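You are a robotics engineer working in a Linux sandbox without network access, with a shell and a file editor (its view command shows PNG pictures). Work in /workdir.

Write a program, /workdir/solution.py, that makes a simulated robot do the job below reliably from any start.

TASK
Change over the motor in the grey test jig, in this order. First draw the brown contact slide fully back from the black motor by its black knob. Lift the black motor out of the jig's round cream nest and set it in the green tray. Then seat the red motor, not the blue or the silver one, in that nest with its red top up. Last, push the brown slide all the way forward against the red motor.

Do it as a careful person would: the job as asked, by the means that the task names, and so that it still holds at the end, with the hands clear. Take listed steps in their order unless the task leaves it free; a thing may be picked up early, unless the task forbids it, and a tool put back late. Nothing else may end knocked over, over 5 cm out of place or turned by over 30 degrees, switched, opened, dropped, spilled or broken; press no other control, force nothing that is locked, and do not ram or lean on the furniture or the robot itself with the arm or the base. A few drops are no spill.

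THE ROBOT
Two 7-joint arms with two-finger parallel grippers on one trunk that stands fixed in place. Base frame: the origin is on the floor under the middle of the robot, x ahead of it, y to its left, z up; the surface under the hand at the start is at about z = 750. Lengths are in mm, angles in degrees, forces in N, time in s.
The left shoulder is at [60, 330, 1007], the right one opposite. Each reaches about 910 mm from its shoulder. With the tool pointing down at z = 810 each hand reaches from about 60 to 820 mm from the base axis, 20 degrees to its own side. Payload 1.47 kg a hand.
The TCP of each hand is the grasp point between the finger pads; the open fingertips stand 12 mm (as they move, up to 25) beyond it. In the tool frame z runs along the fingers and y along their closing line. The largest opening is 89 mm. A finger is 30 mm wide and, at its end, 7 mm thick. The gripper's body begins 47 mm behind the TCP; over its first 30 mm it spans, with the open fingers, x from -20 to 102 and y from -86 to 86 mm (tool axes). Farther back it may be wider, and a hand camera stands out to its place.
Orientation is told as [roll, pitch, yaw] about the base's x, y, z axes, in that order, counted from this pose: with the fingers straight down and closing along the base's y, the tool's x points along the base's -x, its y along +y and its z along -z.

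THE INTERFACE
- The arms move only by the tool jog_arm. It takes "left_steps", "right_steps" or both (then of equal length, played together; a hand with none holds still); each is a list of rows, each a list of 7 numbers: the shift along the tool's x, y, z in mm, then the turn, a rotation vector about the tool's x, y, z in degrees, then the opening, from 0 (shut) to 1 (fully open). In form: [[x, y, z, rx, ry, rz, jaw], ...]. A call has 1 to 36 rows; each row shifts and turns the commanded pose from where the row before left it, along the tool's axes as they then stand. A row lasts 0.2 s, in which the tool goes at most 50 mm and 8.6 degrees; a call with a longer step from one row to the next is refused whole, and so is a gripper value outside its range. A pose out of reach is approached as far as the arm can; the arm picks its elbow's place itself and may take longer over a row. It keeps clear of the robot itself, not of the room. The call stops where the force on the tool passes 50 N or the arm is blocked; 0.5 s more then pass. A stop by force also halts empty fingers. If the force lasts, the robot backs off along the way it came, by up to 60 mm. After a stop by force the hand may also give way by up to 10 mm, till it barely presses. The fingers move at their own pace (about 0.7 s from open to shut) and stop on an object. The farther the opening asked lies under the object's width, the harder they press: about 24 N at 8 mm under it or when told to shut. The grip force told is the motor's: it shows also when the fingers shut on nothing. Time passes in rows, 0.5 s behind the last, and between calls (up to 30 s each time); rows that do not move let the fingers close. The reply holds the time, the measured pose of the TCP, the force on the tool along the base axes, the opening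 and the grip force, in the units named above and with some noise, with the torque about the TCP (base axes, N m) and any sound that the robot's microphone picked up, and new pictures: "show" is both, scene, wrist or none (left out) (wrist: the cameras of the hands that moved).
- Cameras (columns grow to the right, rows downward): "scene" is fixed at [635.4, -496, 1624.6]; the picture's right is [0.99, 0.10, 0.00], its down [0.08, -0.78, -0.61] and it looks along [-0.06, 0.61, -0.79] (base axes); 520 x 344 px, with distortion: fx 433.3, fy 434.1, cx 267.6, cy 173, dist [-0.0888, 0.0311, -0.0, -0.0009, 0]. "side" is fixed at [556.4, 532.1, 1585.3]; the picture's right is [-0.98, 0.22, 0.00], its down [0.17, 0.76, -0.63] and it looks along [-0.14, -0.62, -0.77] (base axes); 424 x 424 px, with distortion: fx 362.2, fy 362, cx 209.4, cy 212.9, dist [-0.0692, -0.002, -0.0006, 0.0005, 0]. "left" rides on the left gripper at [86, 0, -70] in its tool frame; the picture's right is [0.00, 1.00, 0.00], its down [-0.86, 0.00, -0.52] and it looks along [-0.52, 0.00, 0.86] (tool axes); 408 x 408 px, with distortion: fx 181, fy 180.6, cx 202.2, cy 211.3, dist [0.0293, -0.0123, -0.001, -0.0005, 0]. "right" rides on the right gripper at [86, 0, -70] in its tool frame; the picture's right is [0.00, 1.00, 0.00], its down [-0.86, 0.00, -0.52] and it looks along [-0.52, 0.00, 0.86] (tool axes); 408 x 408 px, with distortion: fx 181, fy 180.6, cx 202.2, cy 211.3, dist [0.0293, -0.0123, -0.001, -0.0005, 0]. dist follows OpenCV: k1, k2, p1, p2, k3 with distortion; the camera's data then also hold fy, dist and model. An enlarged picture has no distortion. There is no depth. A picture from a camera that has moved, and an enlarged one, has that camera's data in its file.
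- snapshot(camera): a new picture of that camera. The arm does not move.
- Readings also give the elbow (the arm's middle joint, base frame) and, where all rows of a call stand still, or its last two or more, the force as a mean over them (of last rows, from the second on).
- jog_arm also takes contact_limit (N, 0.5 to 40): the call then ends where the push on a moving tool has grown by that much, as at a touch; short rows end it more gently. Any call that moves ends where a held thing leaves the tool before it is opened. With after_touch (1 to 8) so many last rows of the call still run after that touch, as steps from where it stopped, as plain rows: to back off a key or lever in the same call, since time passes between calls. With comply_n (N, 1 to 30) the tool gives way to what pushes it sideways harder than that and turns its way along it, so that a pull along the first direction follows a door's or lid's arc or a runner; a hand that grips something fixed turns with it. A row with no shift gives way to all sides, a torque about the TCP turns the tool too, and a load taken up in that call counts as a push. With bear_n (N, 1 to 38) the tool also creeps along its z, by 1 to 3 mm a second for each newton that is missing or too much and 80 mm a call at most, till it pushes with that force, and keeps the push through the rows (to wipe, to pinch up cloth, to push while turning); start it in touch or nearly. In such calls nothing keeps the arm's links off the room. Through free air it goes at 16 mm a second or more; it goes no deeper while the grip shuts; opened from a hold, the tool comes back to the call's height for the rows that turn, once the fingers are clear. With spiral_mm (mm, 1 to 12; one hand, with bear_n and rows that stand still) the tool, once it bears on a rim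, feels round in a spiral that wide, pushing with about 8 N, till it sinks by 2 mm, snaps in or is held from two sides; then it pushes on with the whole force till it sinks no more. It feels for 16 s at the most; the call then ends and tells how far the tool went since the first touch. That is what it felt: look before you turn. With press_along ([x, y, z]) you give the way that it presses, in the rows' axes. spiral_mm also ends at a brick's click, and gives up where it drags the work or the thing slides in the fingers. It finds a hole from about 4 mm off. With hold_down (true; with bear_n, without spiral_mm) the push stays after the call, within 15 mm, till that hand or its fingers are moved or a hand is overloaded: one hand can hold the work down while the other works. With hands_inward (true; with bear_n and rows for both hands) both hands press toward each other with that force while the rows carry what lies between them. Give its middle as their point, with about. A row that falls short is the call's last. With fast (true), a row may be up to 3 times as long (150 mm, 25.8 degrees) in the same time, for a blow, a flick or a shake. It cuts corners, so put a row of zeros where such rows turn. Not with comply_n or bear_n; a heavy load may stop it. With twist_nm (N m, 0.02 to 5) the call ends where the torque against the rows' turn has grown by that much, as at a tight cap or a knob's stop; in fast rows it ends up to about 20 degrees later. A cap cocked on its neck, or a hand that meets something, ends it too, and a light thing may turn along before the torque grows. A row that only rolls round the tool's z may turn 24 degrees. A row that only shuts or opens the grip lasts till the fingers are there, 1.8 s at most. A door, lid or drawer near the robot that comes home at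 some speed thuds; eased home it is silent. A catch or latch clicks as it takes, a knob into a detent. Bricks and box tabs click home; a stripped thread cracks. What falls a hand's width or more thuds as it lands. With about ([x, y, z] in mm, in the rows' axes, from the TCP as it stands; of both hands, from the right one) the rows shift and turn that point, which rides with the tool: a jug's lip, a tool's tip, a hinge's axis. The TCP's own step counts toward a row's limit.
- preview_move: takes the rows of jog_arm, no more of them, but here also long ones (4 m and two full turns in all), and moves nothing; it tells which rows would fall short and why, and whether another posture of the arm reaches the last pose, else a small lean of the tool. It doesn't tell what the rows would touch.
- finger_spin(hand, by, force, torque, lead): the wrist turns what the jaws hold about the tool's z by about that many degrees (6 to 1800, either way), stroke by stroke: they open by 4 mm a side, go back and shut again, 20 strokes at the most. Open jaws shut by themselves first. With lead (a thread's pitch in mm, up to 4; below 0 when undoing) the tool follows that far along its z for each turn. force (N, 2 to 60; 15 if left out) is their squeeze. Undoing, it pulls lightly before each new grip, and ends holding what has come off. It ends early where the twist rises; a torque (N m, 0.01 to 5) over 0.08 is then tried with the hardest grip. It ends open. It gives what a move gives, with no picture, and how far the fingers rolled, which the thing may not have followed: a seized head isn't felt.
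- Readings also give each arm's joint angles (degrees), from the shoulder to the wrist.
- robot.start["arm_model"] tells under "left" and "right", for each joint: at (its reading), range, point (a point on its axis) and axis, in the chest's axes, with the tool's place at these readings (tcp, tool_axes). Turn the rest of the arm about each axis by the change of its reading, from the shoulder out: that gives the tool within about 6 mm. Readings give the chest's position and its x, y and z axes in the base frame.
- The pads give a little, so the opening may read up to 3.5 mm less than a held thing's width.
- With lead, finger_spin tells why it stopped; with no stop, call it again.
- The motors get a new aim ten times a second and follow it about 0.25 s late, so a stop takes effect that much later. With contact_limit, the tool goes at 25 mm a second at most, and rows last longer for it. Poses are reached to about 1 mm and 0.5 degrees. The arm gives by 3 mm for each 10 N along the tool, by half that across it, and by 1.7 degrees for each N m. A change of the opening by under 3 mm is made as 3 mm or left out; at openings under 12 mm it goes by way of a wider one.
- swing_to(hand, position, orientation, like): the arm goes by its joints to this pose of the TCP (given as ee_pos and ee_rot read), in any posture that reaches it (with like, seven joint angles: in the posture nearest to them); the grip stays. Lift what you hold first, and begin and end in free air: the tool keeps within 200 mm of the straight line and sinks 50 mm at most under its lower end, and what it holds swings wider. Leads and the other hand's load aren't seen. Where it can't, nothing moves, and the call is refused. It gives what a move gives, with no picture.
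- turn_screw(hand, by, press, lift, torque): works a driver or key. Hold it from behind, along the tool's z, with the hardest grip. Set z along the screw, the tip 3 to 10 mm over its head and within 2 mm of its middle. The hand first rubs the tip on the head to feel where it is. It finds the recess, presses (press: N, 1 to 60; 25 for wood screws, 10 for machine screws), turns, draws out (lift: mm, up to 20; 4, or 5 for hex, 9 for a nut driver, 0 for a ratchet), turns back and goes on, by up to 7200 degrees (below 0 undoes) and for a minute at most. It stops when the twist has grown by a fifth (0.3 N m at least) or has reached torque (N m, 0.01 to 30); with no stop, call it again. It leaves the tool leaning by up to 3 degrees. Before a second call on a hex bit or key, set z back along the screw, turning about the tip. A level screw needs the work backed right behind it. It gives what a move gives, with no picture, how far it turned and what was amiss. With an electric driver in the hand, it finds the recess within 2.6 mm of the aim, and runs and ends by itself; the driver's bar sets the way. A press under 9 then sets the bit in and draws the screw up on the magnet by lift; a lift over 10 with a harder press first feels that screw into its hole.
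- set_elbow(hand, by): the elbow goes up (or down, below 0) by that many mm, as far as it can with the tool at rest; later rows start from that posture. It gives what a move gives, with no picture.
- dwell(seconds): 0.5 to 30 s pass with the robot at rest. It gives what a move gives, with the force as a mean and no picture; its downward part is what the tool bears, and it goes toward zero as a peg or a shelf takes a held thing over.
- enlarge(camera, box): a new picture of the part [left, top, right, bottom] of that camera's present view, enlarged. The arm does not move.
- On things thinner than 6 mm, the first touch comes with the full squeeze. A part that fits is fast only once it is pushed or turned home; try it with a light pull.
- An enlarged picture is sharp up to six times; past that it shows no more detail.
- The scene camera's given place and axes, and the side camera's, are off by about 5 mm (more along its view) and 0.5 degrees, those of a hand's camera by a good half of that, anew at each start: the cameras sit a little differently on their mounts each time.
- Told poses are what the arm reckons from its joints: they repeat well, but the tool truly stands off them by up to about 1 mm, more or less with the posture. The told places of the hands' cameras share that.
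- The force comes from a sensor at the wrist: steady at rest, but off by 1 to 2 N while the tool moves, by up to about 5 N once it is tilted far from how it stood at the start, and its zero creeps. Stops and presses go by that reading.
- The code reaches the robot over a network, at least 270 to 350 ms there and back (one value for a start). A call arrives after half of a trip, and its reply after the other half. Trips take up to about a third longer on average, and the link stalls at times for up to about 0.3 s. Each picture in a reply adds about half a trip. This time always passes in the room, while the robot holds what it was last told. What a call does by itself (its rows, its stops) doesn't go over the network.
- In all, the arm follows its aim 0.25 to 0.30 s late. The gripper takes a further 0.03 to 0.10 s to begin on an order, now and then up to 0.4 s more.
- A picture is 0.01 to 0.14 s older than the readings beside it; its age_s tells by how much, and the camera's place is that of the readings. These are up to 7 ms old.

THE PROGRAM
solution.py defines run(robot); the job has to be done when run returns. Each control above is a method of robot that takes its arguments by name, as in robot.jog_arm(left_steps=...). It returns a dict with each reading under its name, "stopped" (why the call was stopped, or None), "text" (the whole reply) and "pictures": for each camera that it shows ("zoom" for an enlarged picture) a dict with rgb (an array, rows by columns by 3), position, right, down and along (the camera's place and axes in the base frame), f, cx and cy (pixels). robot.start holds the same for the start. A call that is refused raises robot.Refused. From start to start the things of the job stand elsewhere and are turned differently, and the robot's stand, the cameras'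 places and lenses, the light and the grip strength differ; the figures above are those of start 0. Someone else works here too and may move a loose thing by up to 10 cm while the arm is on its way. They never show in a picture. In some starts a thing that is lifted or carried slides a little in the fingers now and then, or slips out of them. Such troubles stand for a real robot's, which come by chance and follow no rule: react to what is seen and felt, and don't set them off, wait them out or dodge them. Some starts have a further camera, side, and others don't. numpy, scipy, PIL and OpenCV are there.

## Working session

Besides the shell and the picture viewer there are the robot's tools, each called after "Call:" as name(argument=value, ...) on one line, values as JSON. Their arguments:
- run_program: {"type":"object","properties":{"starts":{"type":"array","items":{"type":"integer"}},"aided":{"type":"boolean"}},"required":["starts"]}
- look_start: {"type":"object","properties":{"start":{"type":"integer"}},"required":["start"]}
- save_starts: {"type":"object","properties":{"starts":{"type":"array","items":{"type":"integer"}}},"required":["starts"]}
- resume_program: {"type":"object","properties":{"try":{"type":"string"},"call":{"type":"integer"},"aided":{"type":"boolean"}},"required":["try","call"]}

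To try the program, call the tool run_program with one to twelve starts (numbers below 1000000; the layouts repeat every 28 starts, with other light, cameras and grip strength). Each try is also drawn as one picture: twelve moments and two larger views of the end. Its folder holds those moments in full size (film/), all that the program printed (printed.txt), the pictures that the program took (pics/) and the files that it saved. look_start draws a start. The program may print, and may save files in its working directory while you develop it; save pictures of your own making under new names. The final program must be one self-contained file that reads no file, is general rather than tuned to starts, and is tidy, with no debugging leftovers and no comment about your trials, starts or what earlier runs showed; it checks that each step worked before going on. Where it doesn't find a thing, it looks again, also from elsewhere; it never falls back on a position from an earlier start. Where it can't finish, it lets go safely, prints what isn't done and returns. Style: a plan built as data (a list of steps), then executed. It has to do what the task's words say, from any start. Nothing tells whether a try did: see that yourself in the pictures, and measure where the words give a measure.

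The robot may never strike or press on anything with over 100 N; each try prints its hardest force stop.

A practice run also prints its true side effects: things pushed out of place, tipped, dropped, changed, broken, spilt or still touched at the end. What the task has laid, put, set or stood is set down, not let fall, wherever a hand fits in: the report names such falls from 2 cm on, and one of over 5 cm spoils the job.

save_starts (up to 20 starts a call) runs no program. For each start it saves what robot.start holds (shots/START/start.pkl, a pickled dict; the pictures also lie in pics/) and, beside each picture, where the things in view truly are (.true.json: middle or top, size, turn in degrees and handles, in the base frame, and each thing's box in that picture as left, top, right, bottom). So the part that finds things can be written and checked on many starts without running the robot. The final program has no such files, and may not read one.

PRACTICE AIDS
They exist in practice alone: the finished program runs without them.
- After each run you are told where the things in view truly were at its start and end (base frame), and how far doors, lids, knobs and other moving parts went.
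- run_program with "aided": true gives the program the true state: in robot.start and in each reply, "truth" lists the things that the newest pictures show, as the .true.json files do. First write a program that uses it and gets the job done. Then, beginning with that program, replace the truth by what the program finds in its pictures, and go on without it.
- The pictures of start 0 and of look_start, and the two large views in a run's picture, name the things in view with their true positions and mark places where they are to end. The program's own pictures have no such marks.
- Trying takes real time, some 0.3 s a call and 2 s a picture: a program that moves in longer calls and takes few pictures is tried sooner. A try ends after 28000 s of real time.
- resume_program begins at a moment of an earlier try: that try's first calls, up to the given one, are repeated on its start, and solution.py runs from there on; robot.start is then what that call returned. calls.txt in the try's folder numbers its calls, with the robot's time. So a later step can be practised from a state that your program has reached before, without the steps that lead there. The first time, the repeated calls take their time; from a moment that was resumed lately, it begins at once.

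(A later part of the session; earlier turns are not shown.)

View /workdir/dev/m.png

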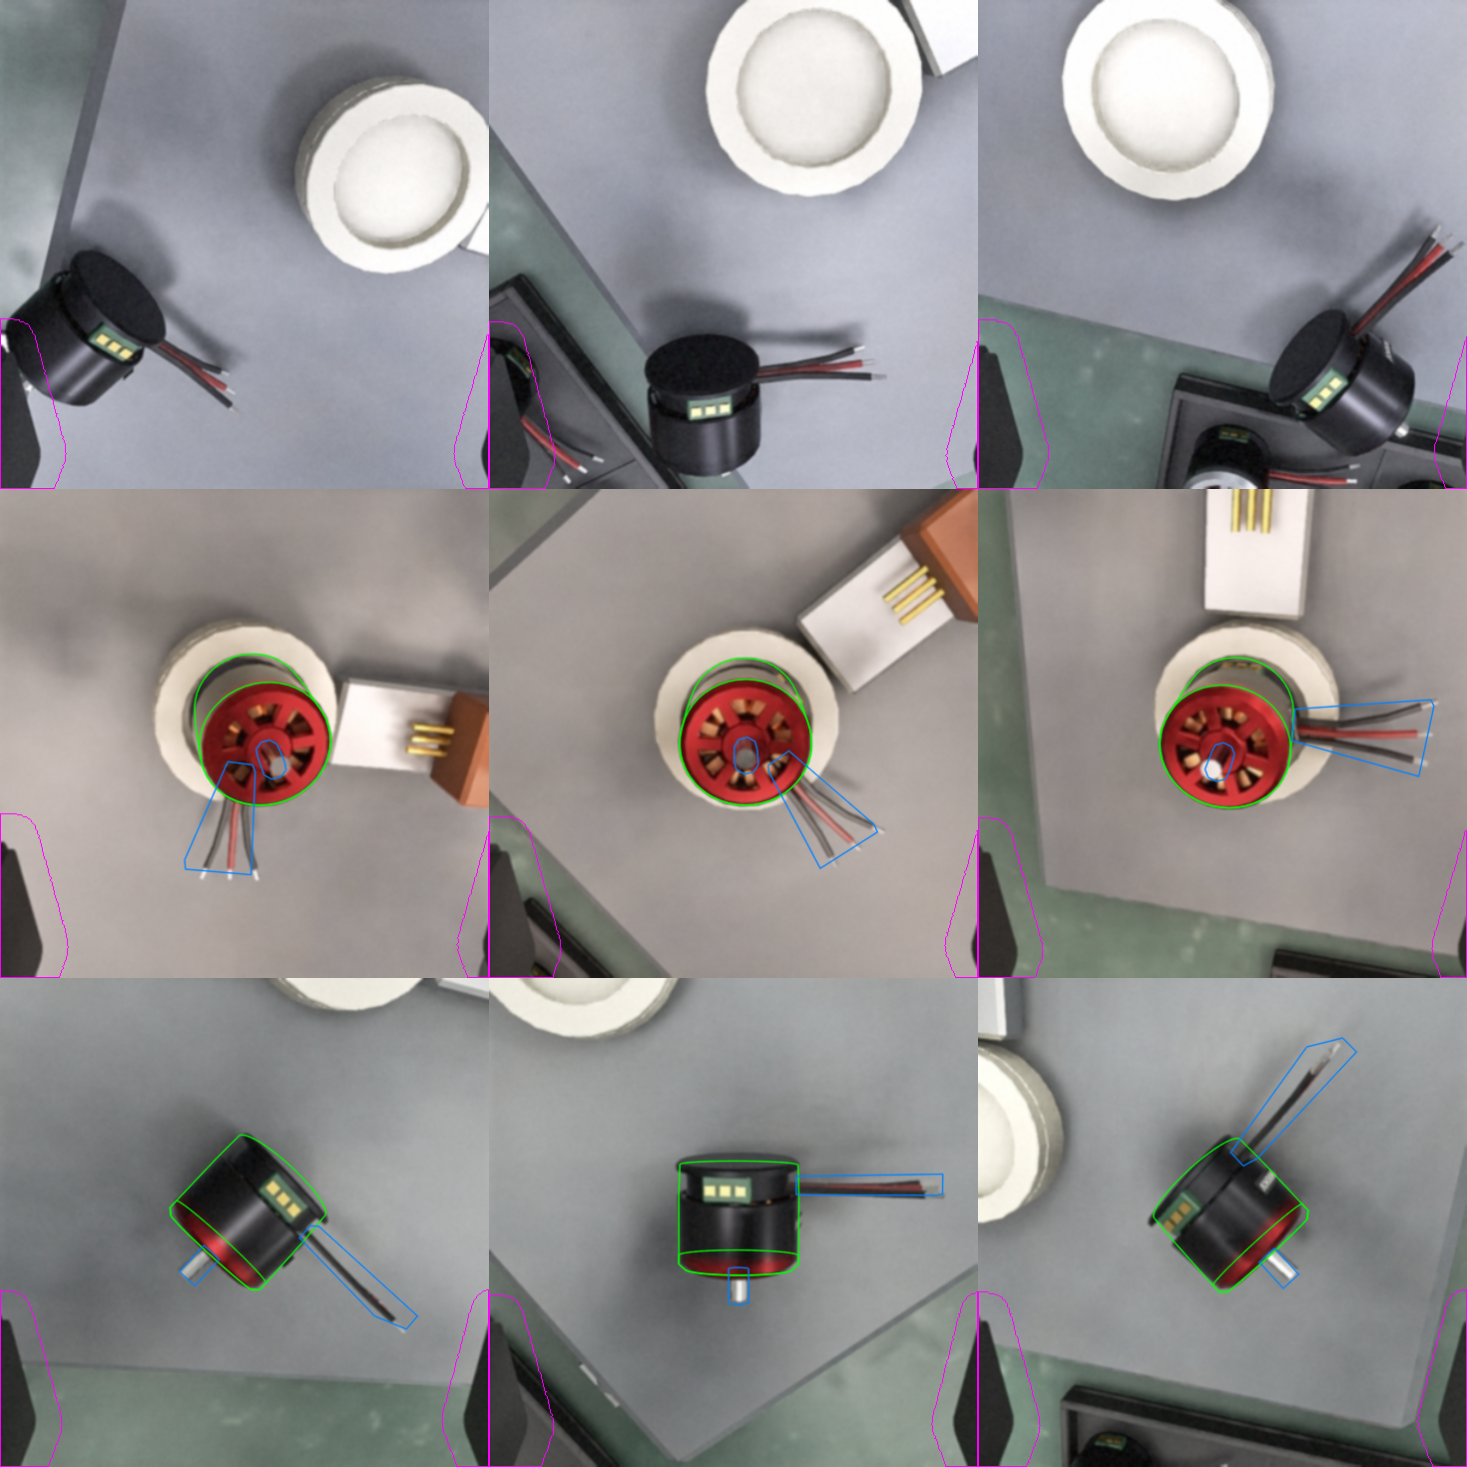

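```bash
cd /workdir && ls && wc -l src/*.py && cat src/a_geom.py src/b_view.py
```

```text
build.sh
dev
pics
runs
shots
solution.py
src
start0
  251 src/a_geom.py
  191 src/b_view.py
  230 src/c_find.py
  210 src/d_move.py
  332 src/e_job.py
 1214 total
"""Change over the motor in the test jig.

The right hand works the contact slide by its knob. The left hand looks and
carries the motors; it leans forward for the black one, so that it reaches the
green tray and stays under the shelf. Things are found by colour and measured by
fitting their outlines to the left hand camera's pictures.
Lengths are in mm, angles in degrees, forces in N.
"""
from dataclasses import dataclass
from functools import lru_cache
from itertools import islice, product
from typing import Callable

import cv2
import numpy as np
from scipy import ndimage
from scipy.spatial.transform import Rotation

UP = np.array([0.0, 0.0, 1.0])
BENCH_Z = 750.0

# The left arm.
SHOULDER = np.array([60.0, 330.0, 1007.0])
ARM_LENGTH = 640.0
WRIST_LENGTH = 247.0
WRIST_OFFSET = 76.0
FULL_GAP = 88.9

# Motor: heights count from its foot, along its axis.
MOTOR_R = 17.3
STATOR_TOP = 9.0
CAP_FOOT = 26.0
CAP_EDGE = 28.5
MOTOR_TOP = 30.0
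SHAFT_TOP = 40.0
LEAD_HEIGHT = 6.5
LEAD_REACH = 55.0

# Jig: the origin is the middle of the nest's floor, y is the slide's way forward.
BENCH_LEVEL = -47.0
DECK_LEVEL = -12.0
RING_TOP = 5.0
RING_R = 28.0
NEST_R = 20.0
SLIDE_TRAVEL = 36.0
KNOB_Y = -52.0
KNOB_R = 8.7
KNOB_TOP = 53.2
BLOCK_TOP = 21.0
BLOCK_Y = -49.5
DECK = (-152.0, 84.0, -222.0, 82.0, DECK_LEVEL)      # x from, x to, y from, y to, top
RAIL = (-15.0, 15.0, -128.0, -29.0, 3.0)
DISPLAY = (18.0, 84.0, -222.0, -130.0, 88.0)
DIAL = (-105.0, -160.0, 36.0, 18.0)                  # x, y, radius, top
CABLE = np.array([[93, -144, -38], [169, -141, -24], [195, -126, 86], [203, -77, 253],
                  [209, -50, 372]], float)
CABLE_R = 15.0                                       # with room for its sag
SPARE_SPOT = np.array([-88.0, 10.0, DECK_LEVEL])     # free deck, to take a new grip on

# The free room about the jig: goods are stacked to both sides, and a shelf hangs over the back.
FREE_WIDTH = (-330.0, 285.0)
STACK_LEVEL = 60.0
SHELF_FRONT = 195.0
SHELF_LEVEL = 385.0

# Green tray: half sizes, and heights over the bench.
TRAY_HALF = np.array([97.0, 92.0])
TRAY_WALL = 4.0
TRAY_FLOOR = 4.0
TRAY_RIM = 14.0

# Where to look: from places in the base frame, then at places in the jig's frame.
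SURVEY_PLACES = [(540.0, 0.0, 980.0), (480.0, -110.0, 1000.0), (520.0, 160.0, 1000.0), (400.0, 30.0, 1000.0)]
JIG_VIEWS = [((15, -20, 95), 0.0, 0.0), ((0, -5, 100), 70.0, 20.0), ((-20, 0, 100), 140.0, 40.0)]  # yaw, lean
TRAY_SEARCH = [(x, y, BENCH_LEVEL) for x, y in ((250, 60), (280, -10), (250, 170), (120, 190))]
MOTOR_SEARCH = [(x, y, DECK_LEVEL) for x, y in ((-90, 170), (0, 0), (200, 60), (80, 190), (-220, 60), (-80, -130))]

# Handling.
TRAVEL_MARGIN = 25.0
CARRY_MARGIN = 10.0
APPROACH = 50.0
FINGER_ROOM = 7.5
SQUEEZE = 20.0
SLIDE_FORCES = (12.0, 25.0, 40.0)
GRIPS_IN_A_ROW = 3
NEST_PROBES = [(0, 0), (3, 0), (-3, 0), (0, 3), (0, -3), (6, 0), (-6, 0), (0, 0)]  # along and across the pads

# Grips across a motor's can: the fingers' angle to its axis, the TCP's height and set-back, and a cost.
SIDE_GRIPS = [(0, 35.0, 0.0, 0), (40, 37.0, 7.0, 50), (20, 36.5, 4.0, 60), (55, 31.5, 16.5, 200),
              (35, 34.0, 14.2, 200), (90, 26.0, 14.0, 120), (70, 31.0, 18.0, 160), (110, 21.0, 18.0, 160),
              (125, 17.5, 18.5, 200), (145, 15.0, 16.2, 220)]
END_GRIP_COST = 260.0
STAND_ON_DECK_COST = 600.0
LAY_ON_DECK_COST = 1200.0
ON_LEADS_COST = 2000.0


class Failed(Exception):
    """A step could not be done."""


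# ---------------------------------------------------------------- geometry

def unit(v):
    return np.asarray(v, float) / np.linalg.norm(v)


def heading(angle):
    """The level direction at this angle from the base's x."""
    return np.array([np.cos(np.radians(angle)), np.sin(np.radians(angle)), 0.0])


def azimuth(v):
    return float(np.degrees(np.arctan2(v[1], v[0])))


def turned(rotvec):
    return Rotation.from_rotvec(rotvec, degrees=True).as_matrix()


def angle_between(a, b):
    return float(np.degrees(np.arccos(np.clip(unit(a) @ unit(b), -1.0, 1.0))))


def turn_between(axes, other):
    return np.degrees(np.arccos(np.clip(((axes * other).sum((-2, -1)) - 1.0) / 2, -1.0, 1.0)))


@dataclass(frozen=True)
class Frame:
    """A place p with axes R (columns)."""
    p: np.ndarray
    R: np.ndarray

    def world(self, points):
        return np.asarray(points, float) @ self.R.T + self.p

    def local(self, points):
        return (np.asarray(points, float) - self.p) @ self.R

    def then(self, other):
        return Frame(self.world(other.p), self.R @ other.R)

    def inverse(self):
        return Frame(-self.p @ self.R, self.R.T)

    def shifted(self, by):
        return Frame(self.p + by, self.R)

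    def turned_about(self, point, rotvec):
        turn = turned(rotvec)
        return Frame(point + turn @ (self.p - point), turn @ self.R)


def level_frame(place, yaw):
    return Frame(np.asarray(place, float), turned(yaw * UP))


def alike(pose, other):
    return np.linalg.norm(pose.p - other.p) < 12.0 and turn_between(pose.R, other.R) < 20.0


def lathe(*profile, n=48):
    """Points of a round body about z, from (radius, height) pairs."""
    a = np.linspace(0.0, 2.0 * np.pi, n, endpoint=False)
    return np.vstack([np.c_[r * np.cos(a), r * np.sin(a), np.full(n, z)] for r, z in profile])


def corners(low, high):
    return np.array([[x, y, z] for x in (low[0], high[0]) for y in (low[1], high[1])
                     for z in (low[2], high[2])], float)


def loft(*sections):
    """Corner points of rectangles (x0, x1, y0, y1, z), four in turn for each."""
    return np.array([[[x0, y0, z], [x1, y0, z], [x1, y1, z], [x0, y1, z]]
                     for x0, x1, y0, y1, z in sections], float)


def fingertip(gap):
    """How far the fingertips stand beyond the TCP; the fingers swing on 55 mm links."""
    return float(np.sqrt(55.0 ** 2 - (gap / 2 - 9.0) ** 2) - 30.0)


def hand_parts(gap):
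    """The convex parts of a hand in its tool frame: fingers, links and body first."""
    g, t = gap / 2, fingertip(gap)
    finger = loft((-15, 15, g, g + 7, t), (-15, 15, g, g + 11, t - 22), (-15, 15, g, g + 17, t - 46))
    link = loft((-15, 15, g + 4, g + 24, t - 44), (-17, 17, g + 6, g + 40, t - 66),
                (-17, 17, 15, 55, -95))
    body = loft((-22, 22, -42, 42, -47), (-35, 35, -55, 55, -75))
    camera = loft((70, 102, -16, 16, -60), (80, 116, -16, 16, -95))
    wrist = loft((-35, 35, -55, 55, -75), (-68, 45, -60, 60, -105), (-68, 45, -55, 55, -150),
                 (-52, 52, -52, 52, -300))
    mirror = np.array([1.0, -1.0, 1.0])
    return [finger, finger * mirror, link, link * mirror, body, camera, wrist]


@lru_cache(maxsize=None)
def hand_points(gap):
    """Points all over a hand's skin, closest on the fingers."""
    points = []
    for i, part in enumerate(hand_parts(gap)):
        for near, far in zip(part, part[1:]):
            rings = np.linspace(near, far, 2 + int(abs(far[0, 2] - near[0, 2]) / (5 if i < 2 else 14)))
            points.append(np.linspace(rings, np.roll(rings, 1, axis=1), 7).reshape(-1, 3))
    return np.vstack(points)


def tool_axes(yaw, lean=(0.0, 0.0, 0.0)):
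    """Fingers down and turned by yaw, then leant by a level rotation vector."""
    return turned(lean) @ turned(yaw * UP) @ np.diag([-1.0, 1.0, -1.0])


def lean_toward(direction, angle):
    """The lean that points the fingers toward a level direction."""
    return angle * np.cross(heading(direction), UP)


def yaw_and_lean(axes):
    """The inverse of tool_axes; the yaw is counted the way the wrist can turn."""
    pivot = np.cross(-UP, axes[:, 2])
    lean = pivot / max(np.linalg.norm(pivot), 1e-9) * angle_between(-UP, axes[:, 2])
    return (azimuth(-turned(-lean) @ axes[:, 0]) + 45.0) % 360.0 - 45.0, lean


def between(start, goal, step, turn):
    """Tool poses from after start up to goal, at most step and turn apart."""
    (yaw0, lean0), (yaw1, lean1) = yaw_and_lean(start.R), yaw_and_lean(goal.R)
    sweep = 1.1 * np.hypot(yaw1 - yaw0, np.linalg.norm(lean1 - lean0))
    count = int(max(np.linalg.norm(goal.p - start.p) / step, sweep / turn)) + 1
    return [Frame(start.p + t * (goal.p - start.p),
                  tool_axes(yaw0 + t * (yaw1 - yaw0), lean0 + t * (lean1 - lean0)))
            for t in np.arange(1, count + 1) / count]


MOTOR_BODY = lathe((MOTOR_R - 0.3, 0.0), (MOTOR_R, STATOR_TOP), (MOTOR_R, CAP_EDGE), (MOTOR_R - 1.7, MOTOR_TOP))
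MOTOR_CAP = lathe((MOTOR_R, CAP_FOOT), (MOTOR_R, CAP_EDGE), (MOTOR_R - 1.7, MOTOR_TOP))
MOTOR_SHAFT = lathe((3.0, MOTOR_TOP), (3.0, SHAFT_TOP), n=8)
MOTOR_LEADS = np.array([[x, side * y, z] for x, y in ((MOTOR_R, 4.0), (LEAD_REACH, 11.0))
                        for side in (-1, 1) for z in (LEAD_HEIGHT - 3.0, LEAD_HEIGHT + 2.0)])
MOTOR_MIDDLE = np.array([0.0, 0.0, MOTOR_TOP / 2])
MOTOR_POINTS = np.vstack([lathe((MOTOR_R, 0.0), (8.0, 0.0), (MOTOR_R, MOTOR_TOP), n=16), MOTOR_SHAFT,
                          *np.linspace(MOTOR_LEADS[:4], MOTOR_LEADS[4:], 6)])
BLOCK = corners((-16.0, BLOCK_Y - 17.5, 3.0), (16.0, BLOCK_Y + 17.5, BLOCK_TOP))
RING = lathe((RING_R, DECK_LEVEL), (RING_R, RING_TOP))
KNOB = lathe((KNOB_R, BLOCK_TOP), (KNOB_R, KNOB_TOP), n=24) + [0.0, KNOB_Y, 0.0]
PINS = corners((-6.0, -32.0, 5.0), (6.0, -MOTOR_R, 11.0))

LEFT_REST = Frame(np.array([400.0, 240.0, 1000.0]), tool_axes(160.0))
RIGHT_REST = Frame(np.array([330.0, -380.0, 1050.0]), tool_axes(0.0))

# ---------------------------------------------------------------- pictures

class Camera:
    """The left hand's camera: its place on the tool, its mounting error and its colour cast."""

    def __init__(self, picture, tool):
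        self.on_tool = tool.inverse().then(self.told(picture))
        self.error = np.zeros(6)
        self.gains = np.ones(3, np.float32)

    @staticmethod
    def told(picture):
        axes = np.array([picture["right"], picture["down"], picture["along"]], float).T
        return Frame(np.array(picture["position"], float), axes)

    def mount(self):
        return Frame(self.error[:3], turned(self.error[3:]))


def ramp(value, low, high):
    return np.clip((value - low) / (high - low), 0.0, 1.0)


# How much a pixel looks like each thing, from about 0 to about 1.
LOOKS = {
    "black": lambda r, g, b: np.exp(-np.maximum(g, b) / 70.0),
    "grey": lambda r, g, b: np.exp(-r / 110.0),
    "red": lambda r, g, b: ramp((r - g - 2.0 * np.maximum(g - b, 0.0)) / (r + 25.0), 0.05, 0.55),
    "blue": lambda r, g, b: ramp((b - np.maximum(r, g)) / (b + 25.0), 0.05, 0.45),
    "silver": lambda r, g, b: ramp(np.minimum(r, b), 50.0, 170.0),
    "brown": lambda r, g, b: ramp((r - b) / (r + 25.0), 0.0, 0.55),
    "cream": lambda r, g, b: 0.7 * np.log(r + g + 20.0) + 4.0 * (np.minimum(r, g) - b) / (g + 25.0),
    "green": lambda r, g, b: ramp((g - 0.35 * r - 0.65 * b) / (g + 8.0), 0.1, 0.4),
}


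class View:
    """One picture of the hand's camera."""

    def __init__(self, picture, camera, gap):
        self.camera, self.told = camera, Camera.told(picture)
        self.rgb = cv2.GaussianBlur(np.asarray(picture["rgb"], np.float32), (0, 0), 0.8)
        self.f = np.array([picture["f"], picture.get("fy", picture["f"])])
        self.centre = np.array([picture["cx"], picture["cy"]])
        self.dist = np.asarray(picture.get("dist", np.zeros(5)), float)
        self.looks = {}
        tool = self.told.then(camera.on_tool.inverse())
        self.free = 1 - self.cover([tool.world(part.reshape(-1, 3)) for part in hand_parts(gap)[:5]],
                                   0.035 * self.f[0])

    @property
    def eye(self):
        return self.told.then(self.camera.mount())

    def project(self, points):
        q = self.eye.local(points)
        depth = np.maximum(q[..., 2], 1.0)
        x, y = q[..., 0] / depth, q[..., 1] / depth
        k1, k2, p1, p2, k3 = self.dist
        r2 = np.minimum(x * x + y * y, 3.0)
        k = 1.0 + r2 * (k1 + r2 * (k2 + r2 * k3))
        return np.stack([x * k + 2 * p1 * x * y + p2 * (r2 + 2 * x * x),
                         y * k + 2 * p2 * x * y + p1 * (r2 + 2 * y * y)], -1) * self.f + self.centre

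    def scale(self, point):
        """Pixels to the millimetre at a point."""
        return self.f[0] / max(self.eye.local(point)[2], 1.0)

    def look(self, name):
        if name not in self.looks:
            channels = np.moveaxis(self.rgb * self.camera.gains, -1, 0)
            self.looks[name] = LOOKS[name](*channels).astype(np.float32)
        return self.looks[name]

    def cover(self, shapes, margin):
        """1 where these convex shapes are, with a margin in pixels."""
        mask = np.zeros(self.rgb.shape[:2], np.uint8)
        for shape in shapes:
            hull = cv2.convexHull(np.clip(self.project(shape), -9000, 9000).round().astype(np.int32))
            cv2.fillConvexPoly(mask, hull, 1)
            cv2.polylines(mask, [hull], True, 1, 2 * int(margin) + 1)
        return mask

    def sample(self, name, points):
        """A look's value at points in the room, and whether each of them is in sight."""
        pixels = self.project(points)
        return read(self.look(name), pixels), read(self.free, pixels, 0) > 0


def read(image, pixels, order=1):
    return ndimage.map_coordinates(image, [pixels[..., 1], pixels[..., 0]], order=order)


def plan_grid(centre, half, step):
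    """A level square of points about a centre."""
    ticks = np.arange(-half, half + step / 2, step)
    x, y = np.meshgrid(ticks, ticks, indexing="ij")
    return np.stack([x, y, np.zeros_like(x)], -1) + centre


# ---------------------------------------------------------------- outline fitting

@dataclass
class Part:
    """A convex shape in the room. With no look it only hides the parts listed before it."""
    points: np.ndarray
    look: str = None
    above: float = -np.inf


@dataclass
class Edges:
    """Picture edges found along a part's outline; mix makes outline points of the part's points."""
    view: View
    part: int
    mix: np.ndarray
    normals: np.ndarray
    pixels: np.ndarray
    scale: float
    searched: int

    def misses(self, parts):
        at = self.view.project(self.mix @ parts[self.part].points)
        return ((at - self.pixels) * self.normals).sum(1) / self.scale


def find_edges(view, parts, index, reach, count=64):
    """Search across a part's outline, reach mm either way, for where its look ends."""
    part = parts[index]
    pixels = view.project(part.points)
    scale = view.scale(part.points.mean(0))
    hull = cv2.convexHull(pixels.astype(np.float32), returnPoints=False).ravel()
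    after = np.roll(hull, -1)
    sides = pixels[after] - pixels[hull]
    lengths = np.linalg.norm(sides, axis=1) + 1e-9
    ends = np.cumsum(lengths)
    along = (np.arange(count) + 0.5) / count * ends[-1]
    side = np.searchsorted(ends, along)
    share = (ends[side] - along) / lengths[side]
    mix = np.zeros((count, len(pixels)))
    mix[np.arange(count), hull[side]] = share
    mix[np.arange(count), after[side]] += 1.0 - share
    points = mix @ part.points
    at = view.project(points)
    normals = sides[side][:, ::-1] * [1.0, -1.0] / lengths[side, None]
    normals *= np.sign(((at - pixels.mean(0)) * normals).sum(1))[:, None]

    free = view.free & ~view.cover([p.points for p in parts[index + 1:]], 1.0 + scale)
    seen = (read(free, at, 0) > 0) & (points[:, 2] > part.above)
    span = np.clip(reach * scale, 2.0, 60.0)
    offsets = np.linspace(-span, span, 2 * int(4 * span) + 1)
    probes = at[:, None] + offsets[:, None] * normals[:, None]
    inner, outer = probes - 1.2 * normals[:, None], probes + 1.2 * normals[:, None]
    fall = read(view.look(part.look), inner) - read(view.look(part.look), outer)
    fall *= read(view.free, inner, 0) * read(view.free, outer, 0)
    best = (fall * (1.0 - 0.5 * (offsets / span) ** 2)).argmax(1)
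    found = seen & (fall[np.arange(count), best] > 0.06)
    return Edges(view, index, mix[found], normals[found], probes[np.arange(count), best][found],
                 scale, int(seen.sum()))


def fit_outlines(views, model, spread, reaches):
    """Adjust the numbers of model(numbers), from zero, till its parts' outlines lie on edges.

    spread tells how far each number may be expected to move. Returns the numbers
    and the share of the outlines that the pictures bear out.
    """
    spread = np.asarray(spread, float)
    numbers = np.zeros(len(spread))

    def misses(trial):
        shapes = model(trial)
        return np.concatenate([e.misses(shapes) for e in edges])

    for reach in reaches:
        parts = model(numbers)
        edges = [find_edges(view, parts, i, reach) for view in views
                 for i, part in enumerate(parts) if part.look]
        miss = misses(numbers)
        slopes = np.stack([misses(numbers + nudge) - miss for nudge in np.diag(spread) / 100], 1) * 100
        slack, change = reach / 4, np.zeros(len(spread))
        for width in (3.0, 2.0, 1.0, 1.0):
            weight = 0.25 / (slack ** 2 + ((miss + slopes @ change) / width) ** 2)
            change = -np.linalg.solve(slopes.T * weight @ slopes + np.eye(len(spread)),
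                                      slopes.T @ (weight * miss) + numbers / spread)
        numbers = numbers + change * spread
    parts = model(numbers)
    hits = sum((np.abs(e.misses(parts)) < max(0.8, 1.5 / e.scale)).sum() for e in edges)
    return numbers, hits / max(sum(e.searched for e in edges), 16 * len(views))
```

```bash
cd /workdir && cat src/c_find.py src/d_move.py
```

```text
# ---------------------------------------------------------------- finding things

def ring_mean(values, seen, step, outer, inner=0.0):
    """About each cell of a plan, the mean over a disc or ring, and the share of it in sight."""
    radius = np.linalg.norm(plan_grid(0.0, step * np.ceil(outer / step), step), axis=-1)
    kernel = ((radius <= outer) & (radius >= inner)).astype(np.float32)
    total, share = (cv2.filter2D(layer.astype(np.float32), -1, kernel / kernel.sum(),
                                 borderType=cv2.BORDER_CONSTANT) for layer in (values * seen, seen))
    return total / np.maximum(share, 1e-3), share


def blob_scores(views, look, grid, step):
    """How much a motor-sized thing of this look stands out at each cell of a plan, in all views."""
    scores, weights = [], []
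    for view in views:
        values, seen = view.sample(look, grid)
        inside, share = ring_mean(values, seen, step, 15.0)
        scores.append(inside - ring_mean(values, seen, step, 33.0, 24.0)[0])
        weights.append(share > 0.8)
    scores, weights = np.array(scores), np.array(weights)
    mean = (scores * weights).sum(0) / np.maximum(weights.sum(0), 1)
    least = np.where(weights, scores, mean).min(0)
    return (mean + least) / 2 * np.minimum(weights.sum(0) / min(len(views), 2), 1.0)


def peaks(scores, grid, least, apart=30.0):
    """The (score, place) of the best cells, best first."""
    scores = scores.copy()
    while scores.max() > least:
        cell = np.unravel_index(scores.argmax(), scores.shape)
        yield float(scores[cell]), grid[cell]
        scores[np.linalg.norm((grid - grid[cell])[..., :2], axis=-1) < apart] = -np.inf


def spot_jig(view):
    """Rough places of the jig: a brown block with a cream ring beside it."""
    nest_z = BENCH_Z - BENCH_LEVEL
    grid = plan_grid(view.eye.p * [1, 1, 0] + [100.0, 0.0, nest_z + BLOCK_TOP], 330.0, 2.0)
    values, seen = view.sample("brown", grid)
    values = np.maximum(values - view.sample("red", grid)[0], 0.0)
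    for _, block in islice(peaks(ring_mean(values * seen, np.ones_like(seen), 2.0, 20.0)[0], grid, 0.2), 2):
        near = plan_grid(block + (RING_TOP - BLOCK_TOP) * UP, 100.0, 1.0)
        cream, visible = view.sample("cream", near)
        cream = np.clip(cream - np.median(cream[visible]), 0.0, 0.4) * (view.sample("brown", near)[0] < 0.5)
        score = ring_mean(cream, visible, 1.0, RING_R, NEST_R)[0] - ring_mean(cream, visible, 1.0, 38.0, 31.0)[0]
        score *= np.abs(np.linalg.norm((near - block)[..., :2], axis=-1) + BLOCK_Y) < 12.0
        for _, ring in islice(peaks(score, near, 0.04), 1):
            yield level_frame(ring - RING_TOP * UP, azimuth(ring - block) - 90.0)


def motor_parts(motor, colour, above=-np.inf):
    """A motor's parts; with no colour it only hides other things."""
    parts = [Part(motor.world(MOTOR_BODY), colour and "black", above)]
    if colour == "red":
        parts.append(Part(motor.world(MOTOR_CAP), "red"))
    return parts


def jig_parts(jig, drawn):
    """The ring, and the slide drawn back by so much."""
    slide = jig.shifted(-drawn * jig.R[:, 1])
    return [Part(jig.world(RING), "cream", jig.p[2]), Part(slide.world(PINS)),
            Part(slide.world(BLOCK), "brown"), Part(slide.world(KNOB), "grey")]


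def seat_of(jig):
    """A motor's place in the nest, with its contact pads toward the slide."""
    return jig.then(level_frame(np.zeros(3), 180.0))


def fit_jig(views, rough):
    """Measure the jig and, from views at different turns of the hand, the camera's mounting error."""
    def placed(x):
        return level_frame(rough.p + x[6:9], azimuth(rough.R[:, 0]) + x[9])

    def model(x):
        views[0].camera.error = x[:6]
        motor = seat_of(placed(x)).shifted([x[11], x[12], 0.0])
        return [*jig_parts(placed(x), x[10]), *motor_parts(motor, "black", motor.p[2] + STATOR_TOP),
                Part(motor.world(MOTOR_LEADS))]

    numbers, quality = fit_outlines(views, model, [3, 3, 5, 0.3, 0.3, 0.3, 10, 10, 0.7, 10, 1, 0.5, 0.5],
                                    (14, 12, 9, 7, 5, 3, 2, 1.5, 1.5))
    return placed(numbers), quality


def fit_slide(views, jig):
    """How far the slide is drawn back, and how well that fits."""
    def fit(guess):
        numbers, quality = fit_outlines(
            views, lambda x: [*jig_parts(jig.shifted([x[1], x[2], 0.0]), guess + x[0]),
                              *motor_parts(seat_of(jig), None)], [10, 0.5, 0.5], (9, 6, 3, 1.5))
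        return guess + numbers[0], quality

    return max(map(fit, np.linspace(0.0, SLIDE_TRAVEL, 4)), key=lambda result: result[1])


def fit_motor(views, guess, colour, spread, reaches):
    """Shift a motor (three numbers) and tip it (two) onto its outline."""
    def placed(x):
        return guess.turned_about(guess.world(MOTOR_MIDDLE), guess.R[:, :2] @ x[3:]).shifted(x[:3])

    upright = guess.R[2, 2] > 0.97
    above = guess.p[2] + STATOR_TOP if upright else -np.inf
    numbers, quality = fit_outlines(views, lambda x: motor_parts(placed(x), colour, above), spread, reaches)
    return placed(numbers), quality


def fit_held_motor(view, tool, held, colour):
    """A motor's place in the tool frame, after it may have slid or pivoted between the pads."""
    def placed(x):
        return held.turned_about(held.world(MOTOR_MIDDLE), [0.0, x[3], 0.0]).shifted(x[:3])

    numbers, quality = fit_outlines([view], lambda x: motor_parts(tool.then(placed(x)), colour),
                                    [4, 0.5, 4, 4], (9, 6, 4, 2, 1.5, 1.5))
    return placed(numbers), quality


def find_leads(views, motor):
    """The motor turned so that its x runs along the red lead, and how plain that lead is."""
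    angles = np.arange(0.0, 360.0, 1.5)
    spokes = np.array([heading(a) for a in angles])[:, None] * np.linspace(23.0, 48.0, 10)[:, None]
    points = motor.world(spokes + LEAD_HEIGHT * UP)
    red, count = 0.0, 4.0
    for view in views:
        pixels, scale = view.project(points), view.scale(motor.p)
        seen = read(view.free & ~view.cover([motor.world(MOTOR_BODY)], 2.0 * scale), pixels, 0)
        wide = ndimage.maximum_filter(view.look("red"), int(1.5 * scale) + 1)
        red, count = red + (read(wide, pixels) * seen).sum(1), count + seen.sum(1)
    score = ndimage.gaussian_filter1d(red / count, 1.5, mode="wrap")
    return motor.then(level_frame(np.zeros(3), angles[score.argmax()])), float(score.max())


def cap_colour(views, motor):
    """Which of the four motors this is, by the colour of its top's edge."""
    rim = lathe((MOTOR_R - 1.0, MOTOR_TOP - 1.5))
    normals = (rim * [1, 1, 0] / MOTOR_R + UP) @ motor.R.T
    points = motor.world(rim)
    means = {}
    for look in ("red", "blue", "silver"):
        values = []
        for view in views:
            value, seen = view.sample(look, points)
            toward = view.eye.p - points
            values += list(value[seen & ((normals * toward).sum(1) > 0.5 * np.linalg.norm(toward, axis=1))])
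        means[look] = np.median(values) if values else 0.0
    best = max(means, key=means.get)
    return best if means[best] > 0.3 else "black"


def motor_at(middle, axis):
    turn = Rotation.align_vectors([axis], [UP])[0].as_matrix()
    return Frame(middle - turn @ MOTOR_MIDDLE, turn)


def spot_spare_motors(views, room, centre):
    """The middles of the blue and the silver motor, where they stand in view beside the jig."""
    grid = plan_grid(np.r_[centre[:2], BENCH_Z + TRAY_FLOOR + MOTOR_TOP], 220.0, 2.5)
    beside_jig = room.beside(grid)[0][:, 0].reshape(grid.shape[:2]) > MOTOR_R
    for colour in ("blue", "silver"):
        for _, top in islice(peaks(blob_scores(views, colour, grid, 2.5) * beside_jig, grid, 0.2), 6):
            motor, lead = find_leads(views, level_frame(top - MOTOR_TOP * UP, 0.0))
            if lead > 0.2:
                yield colour, motor.world(MOTOR_MIDDLE)
                break


def spot_motors(views, room, centre, colour):
    """Middles of what looks like the motor of this colour, likeliest first."""
    grid = plan_grid(centre, 220.0, 2.5)
    level = room.level(grid)
    grid[..., 2] = level + 20.0
    scores = blob_scores(views, "black", grid, 2.5)
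    if colour == "red":
        scores = 0.5 * scores + 2.0 * blob_scores(views, "red", grid + 8.0 * UP, 2.5)
    scores *= (level < room.jig.p[2] + RING_TOP + 1.0) / (1.0 + np.linalg.norm(grid - centre, axis=-1) / 400.0)
    return (place for _, place in peaks(scores, grid, 0.1, apart=40.0))


def measure_motor(views, middle, colour):
    """The pose of the motor near this place, standing or fallen, or None."""
    motor, quality = fit_motor(views, motor_at(middle, UP), colour, [8, 8, 5, 6, 6], (10, 7, 4, 2, 1.5, 1.5))
    motor, lead = find_leads(views, motor)
    if quality > 0.8 and lead > 0.35 and cap_colour(views, motor) == colour:
        return motor
    grids = np.array([plan_grid(middle + rise * UP, 50.0, 2.0) for rise in (-6.0, 0.0, 6.0, 12.0)])
    scores = np.array([blob_scores(views, "black", grid, 2.0) for grid in grids])
    scores *= np.linalg.norm(grids - middle, axis=-1) < 22.0
    middle = grids[np.unravel_index(scores.argmax(), scores.shape)]
    axes = [UP, *(heading(a) for a in range(0, 180, 30)), *(heading(a) + 1.5 * UP for a in range(0, 360, 60))]
    best, best_score = None, 0.0
    for axis in axes:
        body = fit_motor(views, motor_at(middle, unit(axis)), "black", [6, 6, 6, 20, 20], (9, 6, 4, 2.5))[0]
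        for way in (1.0, -1.0):
            motor, quality = fit_motor(views, motor_at(body.world(MOTOR_MIDDLE), way * body.R[:, 2]), colour,
                                       [3, 3, 3, 10, 10], (3, 2, 1.5))
            motor, lead = find_leads(views, motor)
            score = quality + 0.4 * lead
            if quality > 0.55 and score > best_score and cap_colour(views, motor) == colour:
                best, best_score = motor, score
    return best


def measure_tray(view):
    """The green tray's place on the bench, or None."""
    step = 4.0
    grid = plan_grid(view.eye.p * [1, 1, 0] + (BENCH_Z + TRAY_RIM) * UP, 440.0, step)
    green, seen = view.sample("green", grid)
    threshold = (np.median(green[seen]) + ring_mean(green * seen, np.ones_like(seen), step, 30.0)[0].max()) / 2
    votes = (np.sign(green - threshold) * seen).astype(np.float32)
    cells = plan_grid(0.0, 160.0, step)
    best_score, rough = 0.0, None
    for yaw in range(0, 180, 5):
        beyond = (np.abs(level_frame(np.zeros(3), yaw).local(cells)[..., :2]) - TRAY_HALF).max(-1)
        pattern = np.where(beyond < 0.0, 1.0, np.where(beyond < 16.0, -1.0, 0.0)).astype(np.float32)
        scores = cv2.filter2D(votes, -1, pattern / np.abs(pattern).sum(), borderType=cv2.BORDER_CONSTANT)
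        for best_score, place in islice(peaks(scores, grid, max(best_score, 0.25)), 1):
            rough = level_frame(place - TRAY_RIM * UP, yaw)
    if rough is None:
        return None
    box = corners((*-TRAY_HALF, 0.0), (*TRAY_HALF, TRAY_RIM))

    def placed(x):
        return rough.then(level_frame([x[0], x[1], 0.0], x[2]))

    numbers, quality = fit_outlines([view], lambda x: [Part(placed(x).world(box), "green")],
                                    [6, 6, 4], (10, 6, 4))
    return placed(numbers) if quality > 0.4 else None


# ---------------------------------------------------------------- moving

class Hand:
    """One arm with its gripper."""

    def __init__(self, robot, side):
        self.robot, self.side = robot, side
        self.posture = robot.start[f"{side}_joint angles"]
        self.opening = FULL_GAP
        self.note(robot.start)
        self.home = self.pose

    def note(self, reply):
        turn = Rotation.from_euler("xyz", reply[f"{self.side}_ee_rot"], degrees=True)
        self.pose = Frame(np.array(reply[f"{self.side}_ee_pos"], float), turn.as_matrix() @ tool_axes(0.0))
        self.gap = reply[f"{self.side}_finger_gap"]

    def rows(self, goals, step, turn):
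        poses = [self.pose]
        for goal in goals:
            poses += between(poses[-1], goal, step, turn)
        steps = [before.inverse().then(after) for before, after in zip(poses, poses[1:])]
        return [np.r_[s.p, Rotation.from_matrix(s.R).as_rotvec(degrees=True), self.opening / FULL_GAP].tolist()
                for s in steps]

    def play(self, rows, **options):
        """Returns why the arm stopped early, or None."""
        for first in range(0, len(rows), 36):
            reply = self.robot.jog_arm(**{f"{self.side}_steps": rows[first:first + 36]}, **options)
            self.note(reply)
            if reply["stopped"]:
                return reply["stopped"]
        return None

    def move(self, *goals, step=35.0, turn=8.0):
        """Go through free air."""
        stopped = self.play(self.rows([*goals, goals[-1]], step, turn))
        miss = self.pose.inverse().then(goals[-1])
        if stopped or np.linalg.norm(miss.p) > 10.0 or turn_between(self.pose.R, goals[-1].R) > 6.0:
            raise Failed(f"the {self.side} hand's move ended early: {stopped or 'out of reach'}")

    def feel(self, goal, force, step=4.0):
        """Go slowly toward a pose, till the push has grown by this force; returns the way left."""
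        self.play(self.rows([goal, goal], step, 2.0), contact_limit=force)
        return float(np.linalg.norm(goal.p - self.pose.p))

    def grip(self, opening):
        self.opening = opening
        self.play(self.rows([self.pose], 1.0, 1.0))

    def can_reach(self, *goals):
        for coarse in (1.0, 2.0, 4.0):
            rows = self.rows(goals, 80.0 * coarse, 20.0 * coarse)
            if len(rows) <= 36:
                return "fall short" not in self.robot.preview_move(**{f"{self.side}_steps": rows})["text"]
        return False


class Room:
    """What stands about the jig, for keeping the left hand and its load clear of it."""

    def __init__(self, jig, drawn, motors):
        slide = (-16.0, 16.0, BLOCK_Y - 17.5 - drawn, BLOCK_Y + 17.5 - drawn, BLOCK_TOP)
        pins = (-6.0, 6.0, BLOCK_Y - drawn, -MOTOR_R - drawn, PINS[:, 2].max())
        stacks = [(-900.0, 900.0, -900.0, FREE_WIDTH[0], STACK_LEVEL),
                  (-900.0, 900.0, FREE_WIDTH[1], 900.0, STACK_LEVEL)]
        posts = [DIAL, (0.0, 0.0, RING_R, RING_TOP), (0.0, KNOB_Y - drawn, KNOB_R, KNOB_TOP)]
        posts += [(x, y, MOTOR_R + 4.0, z + 25.0) for x, y, z in map(jig.local, motors)]
        self.jig = jig
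        self.blocks = np.array([(*box, 0.0) for box in (DECK, RAIL, DISPLAY, slide, pins, *stacks)]
                               + [(x, x, y, y, top, radius) for x, y, radius, top in posts])

    def beside(self, points):
        """How far each point is beside each block, and the blocks' tops."""
        x, y, _ = self.jig.local(points).reshape(-1, 3).T[..., None]
        x0, x1, y0, y1, top, radius = self.blocks.T
        out = np.array([np.maximum(x0 - x, x - x1), np.maximum(y0 - y, y - y1)])
        return np.hypot(*np.maximum(out, 0.0)) + np.minimum(out.max(0), 0.0) - radius, top + self.jig.p[2]

    def level(self, points, margin=0.0):
        """The height of what is under each point, or within a margin of it."""
        beside, tops = self.beside(points)
        return np.where(beside < margin, tops, BENCH_Z).max(1).reshape(np.shape(points)[:-1])

    def headroom(self, points):
        """How far the points stay from the shelf and from the jig's cable."""
        local = self.jig.local(points)
        least = np.maximum(SHELF_FRONT - local[:, 0], SHELF_LEVEL - local[:, 2]).min()
        for start, run in zip(CABLE, np.diff(CABLE, axis=0)):
            share = np.clip((local - start) @ run / (run @ run), 0.0, 1.0)
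            least = min(least, np.linalg.norm(local - start - share[:, None] * run, axis=1).min() - CABLE_R)
        return least

    def clearance(self, points):
        beside, tops = self.beside(points)
        return min(np.maximum(beside, points[:, 2:] - tops).min(), points[:, 2].min() - BENCH_Z,
                   self.headroom(points))

    def raised(self, pose, points, margin):
        """The pose lifted till these points of the tool pass over everything, tray rims too."""
        points = pose.world(points)
        level = np.maximum(self.level(points, margin), BENCH_Z + TRAY_RIM)
        return pose.shifted(max((level + margin - points[:, 2]).max(), 0.0) * UP)

    def route(self, start, goal, points, margin):
        """Poses from over start to over goal, as low as the margin allows, or None."""
        over_deck = Frame(self.jig.world(SPARE_SPOT + 100.0 * UP), easy_axes(self.jig.p))
        for stops in ([goal], [over_deck, goal]):
            poses = [start]
            for stop in stops:
                poses += between(poses[-1], stop, 1.3 * margin, min(0.5 * margin, 7.0))
            heights = ndimage.maximum_filter1d([self.raised(pose, points, margin).p[2] for pose in poses], 3)
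            poses = [pose.shifted((z - pose.p[2]) * UP) for pose, z in zip(poses, heights)]
            if min(self.headroom(pose.world(points)) for pose in poses[1:]) > 0.0:
                return poses
        return None


def easy_axes(place):
    """How the left hand best stands at a place: camera ahead, and leaning out the more the farther it is."""
    out = (place - SHOULDER) * [1, 1, 0]
    lean = np.clip((np.linalg.norm(out) - 500.0) / 5.0, 0.0, 42.0)
    return tool_axes(azimuth(out) + 180.0, lean_toward(azimuth(out), lean))


def strain(tools, place):
    """How far poses of the left hand are turned from the easy one at a place; infinite out of reach."""
    fingers = tools.R[..., 2]
    to_wrist = tools.p - WRIST_LENGTH * fingers - SHOULDER
    along = (to_wrist * fingers).sum(-1)
    across = np.linalg.norm(np.cross(to_wrist, fingers), axis=-1) - WRIST_OFFSET
    turn = turn_between(tools.R, easy_axes(place))
    return np.where((np.hypot(along, across) < ARM_LENGTH) & (fingers[..., 2] < -0.5) & (turn < 160.0),
                    turn, np.inf)


# ---------------------------------------------------------------- choosing a grip

@dataclass
class Grips:
    """Ways to hold a motor: tool poses in the motor's frame, their openings, and what speaks against each."""
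    tools: Frame
    openings: np.ndarray
    costs: np.ndarray

    def tool(self, index):
        return Frame(self.tools.p[index], self.tools.R[index])


def all_grips():
    """Every grip of the table, all round the motor, and the grips by its two ends."""
    kinds = [(Frame(np.array([-back, 0.0, height]), tool_axes(0.0, lean_toward(0.0, lean))), 2 * MOTOR_R, cost)
             for lean, height, back, cost in SIDE_GRIPS]
    kinds += [(Frame(np.array([-17.0, aside, SHAFT_TOP / 2]), tool_axes(90.0, lean_toward(0.0, 90.0))),
               SHAFT_TOP, END_GRIP_COST + abs(aside)) for aside in (0.0, -6.0, 6.0)]
    leads = np.vstack(np.linspace(MOTOR_LEADS[:4], MOTOR_LEADS[4:], 12))
    rows = []
    for (tool, width, cost), spin, flip in product(kinds, np.arange(0.0, 360.0, 7.5), (0.0, 180.0)):
        tool = level_frame(np.zeros(3), spin).then(tool).then(level_frame(np.zeros(3), flip))
        x, y, z = tool.local(leads).T
        on_leads = ((np.abs(x) < 16.0) & (np.abs(y) > width / 2 - 1.0) & (z < fingertip(width))).any()
        rows.append((tool.p, tool.R, width + 2 * FINGER_ROOM, cost + ON_LEADS_COST * on_leads))
    places, axes, openings, costs = map(np.array, zip(*rows))
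    return Grips(Frame(places, axes), openings, costs)


def backed_off(tool, by=APPROACH):
    return tool.shifted(-by * tool.R[:, 2])


def ways_to_move(room, motor, goals, grips):
    """The (grip, opening, goal) that take a motor to one of the (cost, goal) without a collision, best first."""
    def is_clear(at, index):
        tool, points = at.then(grips.tool(index)), hand_points(grips.openings[index])
        return all(room.clearance(backed_off(tool, by).world(points)) > 2.5 for by in (0.0, APPROACH))

    picks = strain(motor.then(grips.tools), motor.p)
    picks[[i for i in np.flatnonzero(picks < np.inf) if not is_clear(motor, i)]] = np.inf
    costs = np.array([cost + grips.costs + np.hypot(picks, strain(goal.then(grips.tools), goal.p))
                      for cost, goal in goals])
    for cell in np.argsort(costs, axis=None)[:(costs < np.inf).sum()]:
        goal, index = goals[cell // len(picks)][1], cell % len(picks)
        if is_clear(goal, index):
            yield grips.tool(index), grips.openings[index], goal


def inside_tray(tray, motor):
    """How far the motor and its leads stay inside the tray's rim."""
    return TRAY_HALF.min() - TRAY_WALL - np.abs(tray.local(motor.world(MOTOR_POINTS))[:, :2]).max()


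def tray_goals(tray):
    """Places for a motor to stand in the tray; the nearer the middle, the better."""
    goals = [(2.0 * np.linalg.norm(spot), tray.then(level_frame(spot + TRAY_FLOOR * UP, yaw)))
             for spot in plan_grid(0.0, 45.0, 15.0).reshape(-1, 3) for yaw in range(0, 360, 15)]
    return [(cost, goal) for cost, goal in goals if inside_tray(tray, goal) > 10.0]


def regrip_goals(jig, motor):
    """Places on the jig's deck to take a new grip: standing, or else lying so that it can be stood up."""
    spot = jig.world(SPARE_SPOT)
    goals = [(STAND_ON_DECK_COST, level_frame(spot, yaw)) for yaw in range(0, 360, 15)]
    axis = motor.R[:, 2]
    if axis[2] < 0.9:
        flat = motor.turned_about(motor.p, lean_toward(azimuth(axis), angle_between(axis, UP) - 90.0))
        for turn in range(-60, 61, 15):
            axes = turned((azimuth(SHOULDER - spot) + turn - azimuth(axis)) * UP) @ flat.R
            goals.append((LAY_ON_DECK_COST + abs(turn), Frame(spot + MOTOR_R * UP - axes @ MOTOR_MIDDLE, axes)))
    return goals
```

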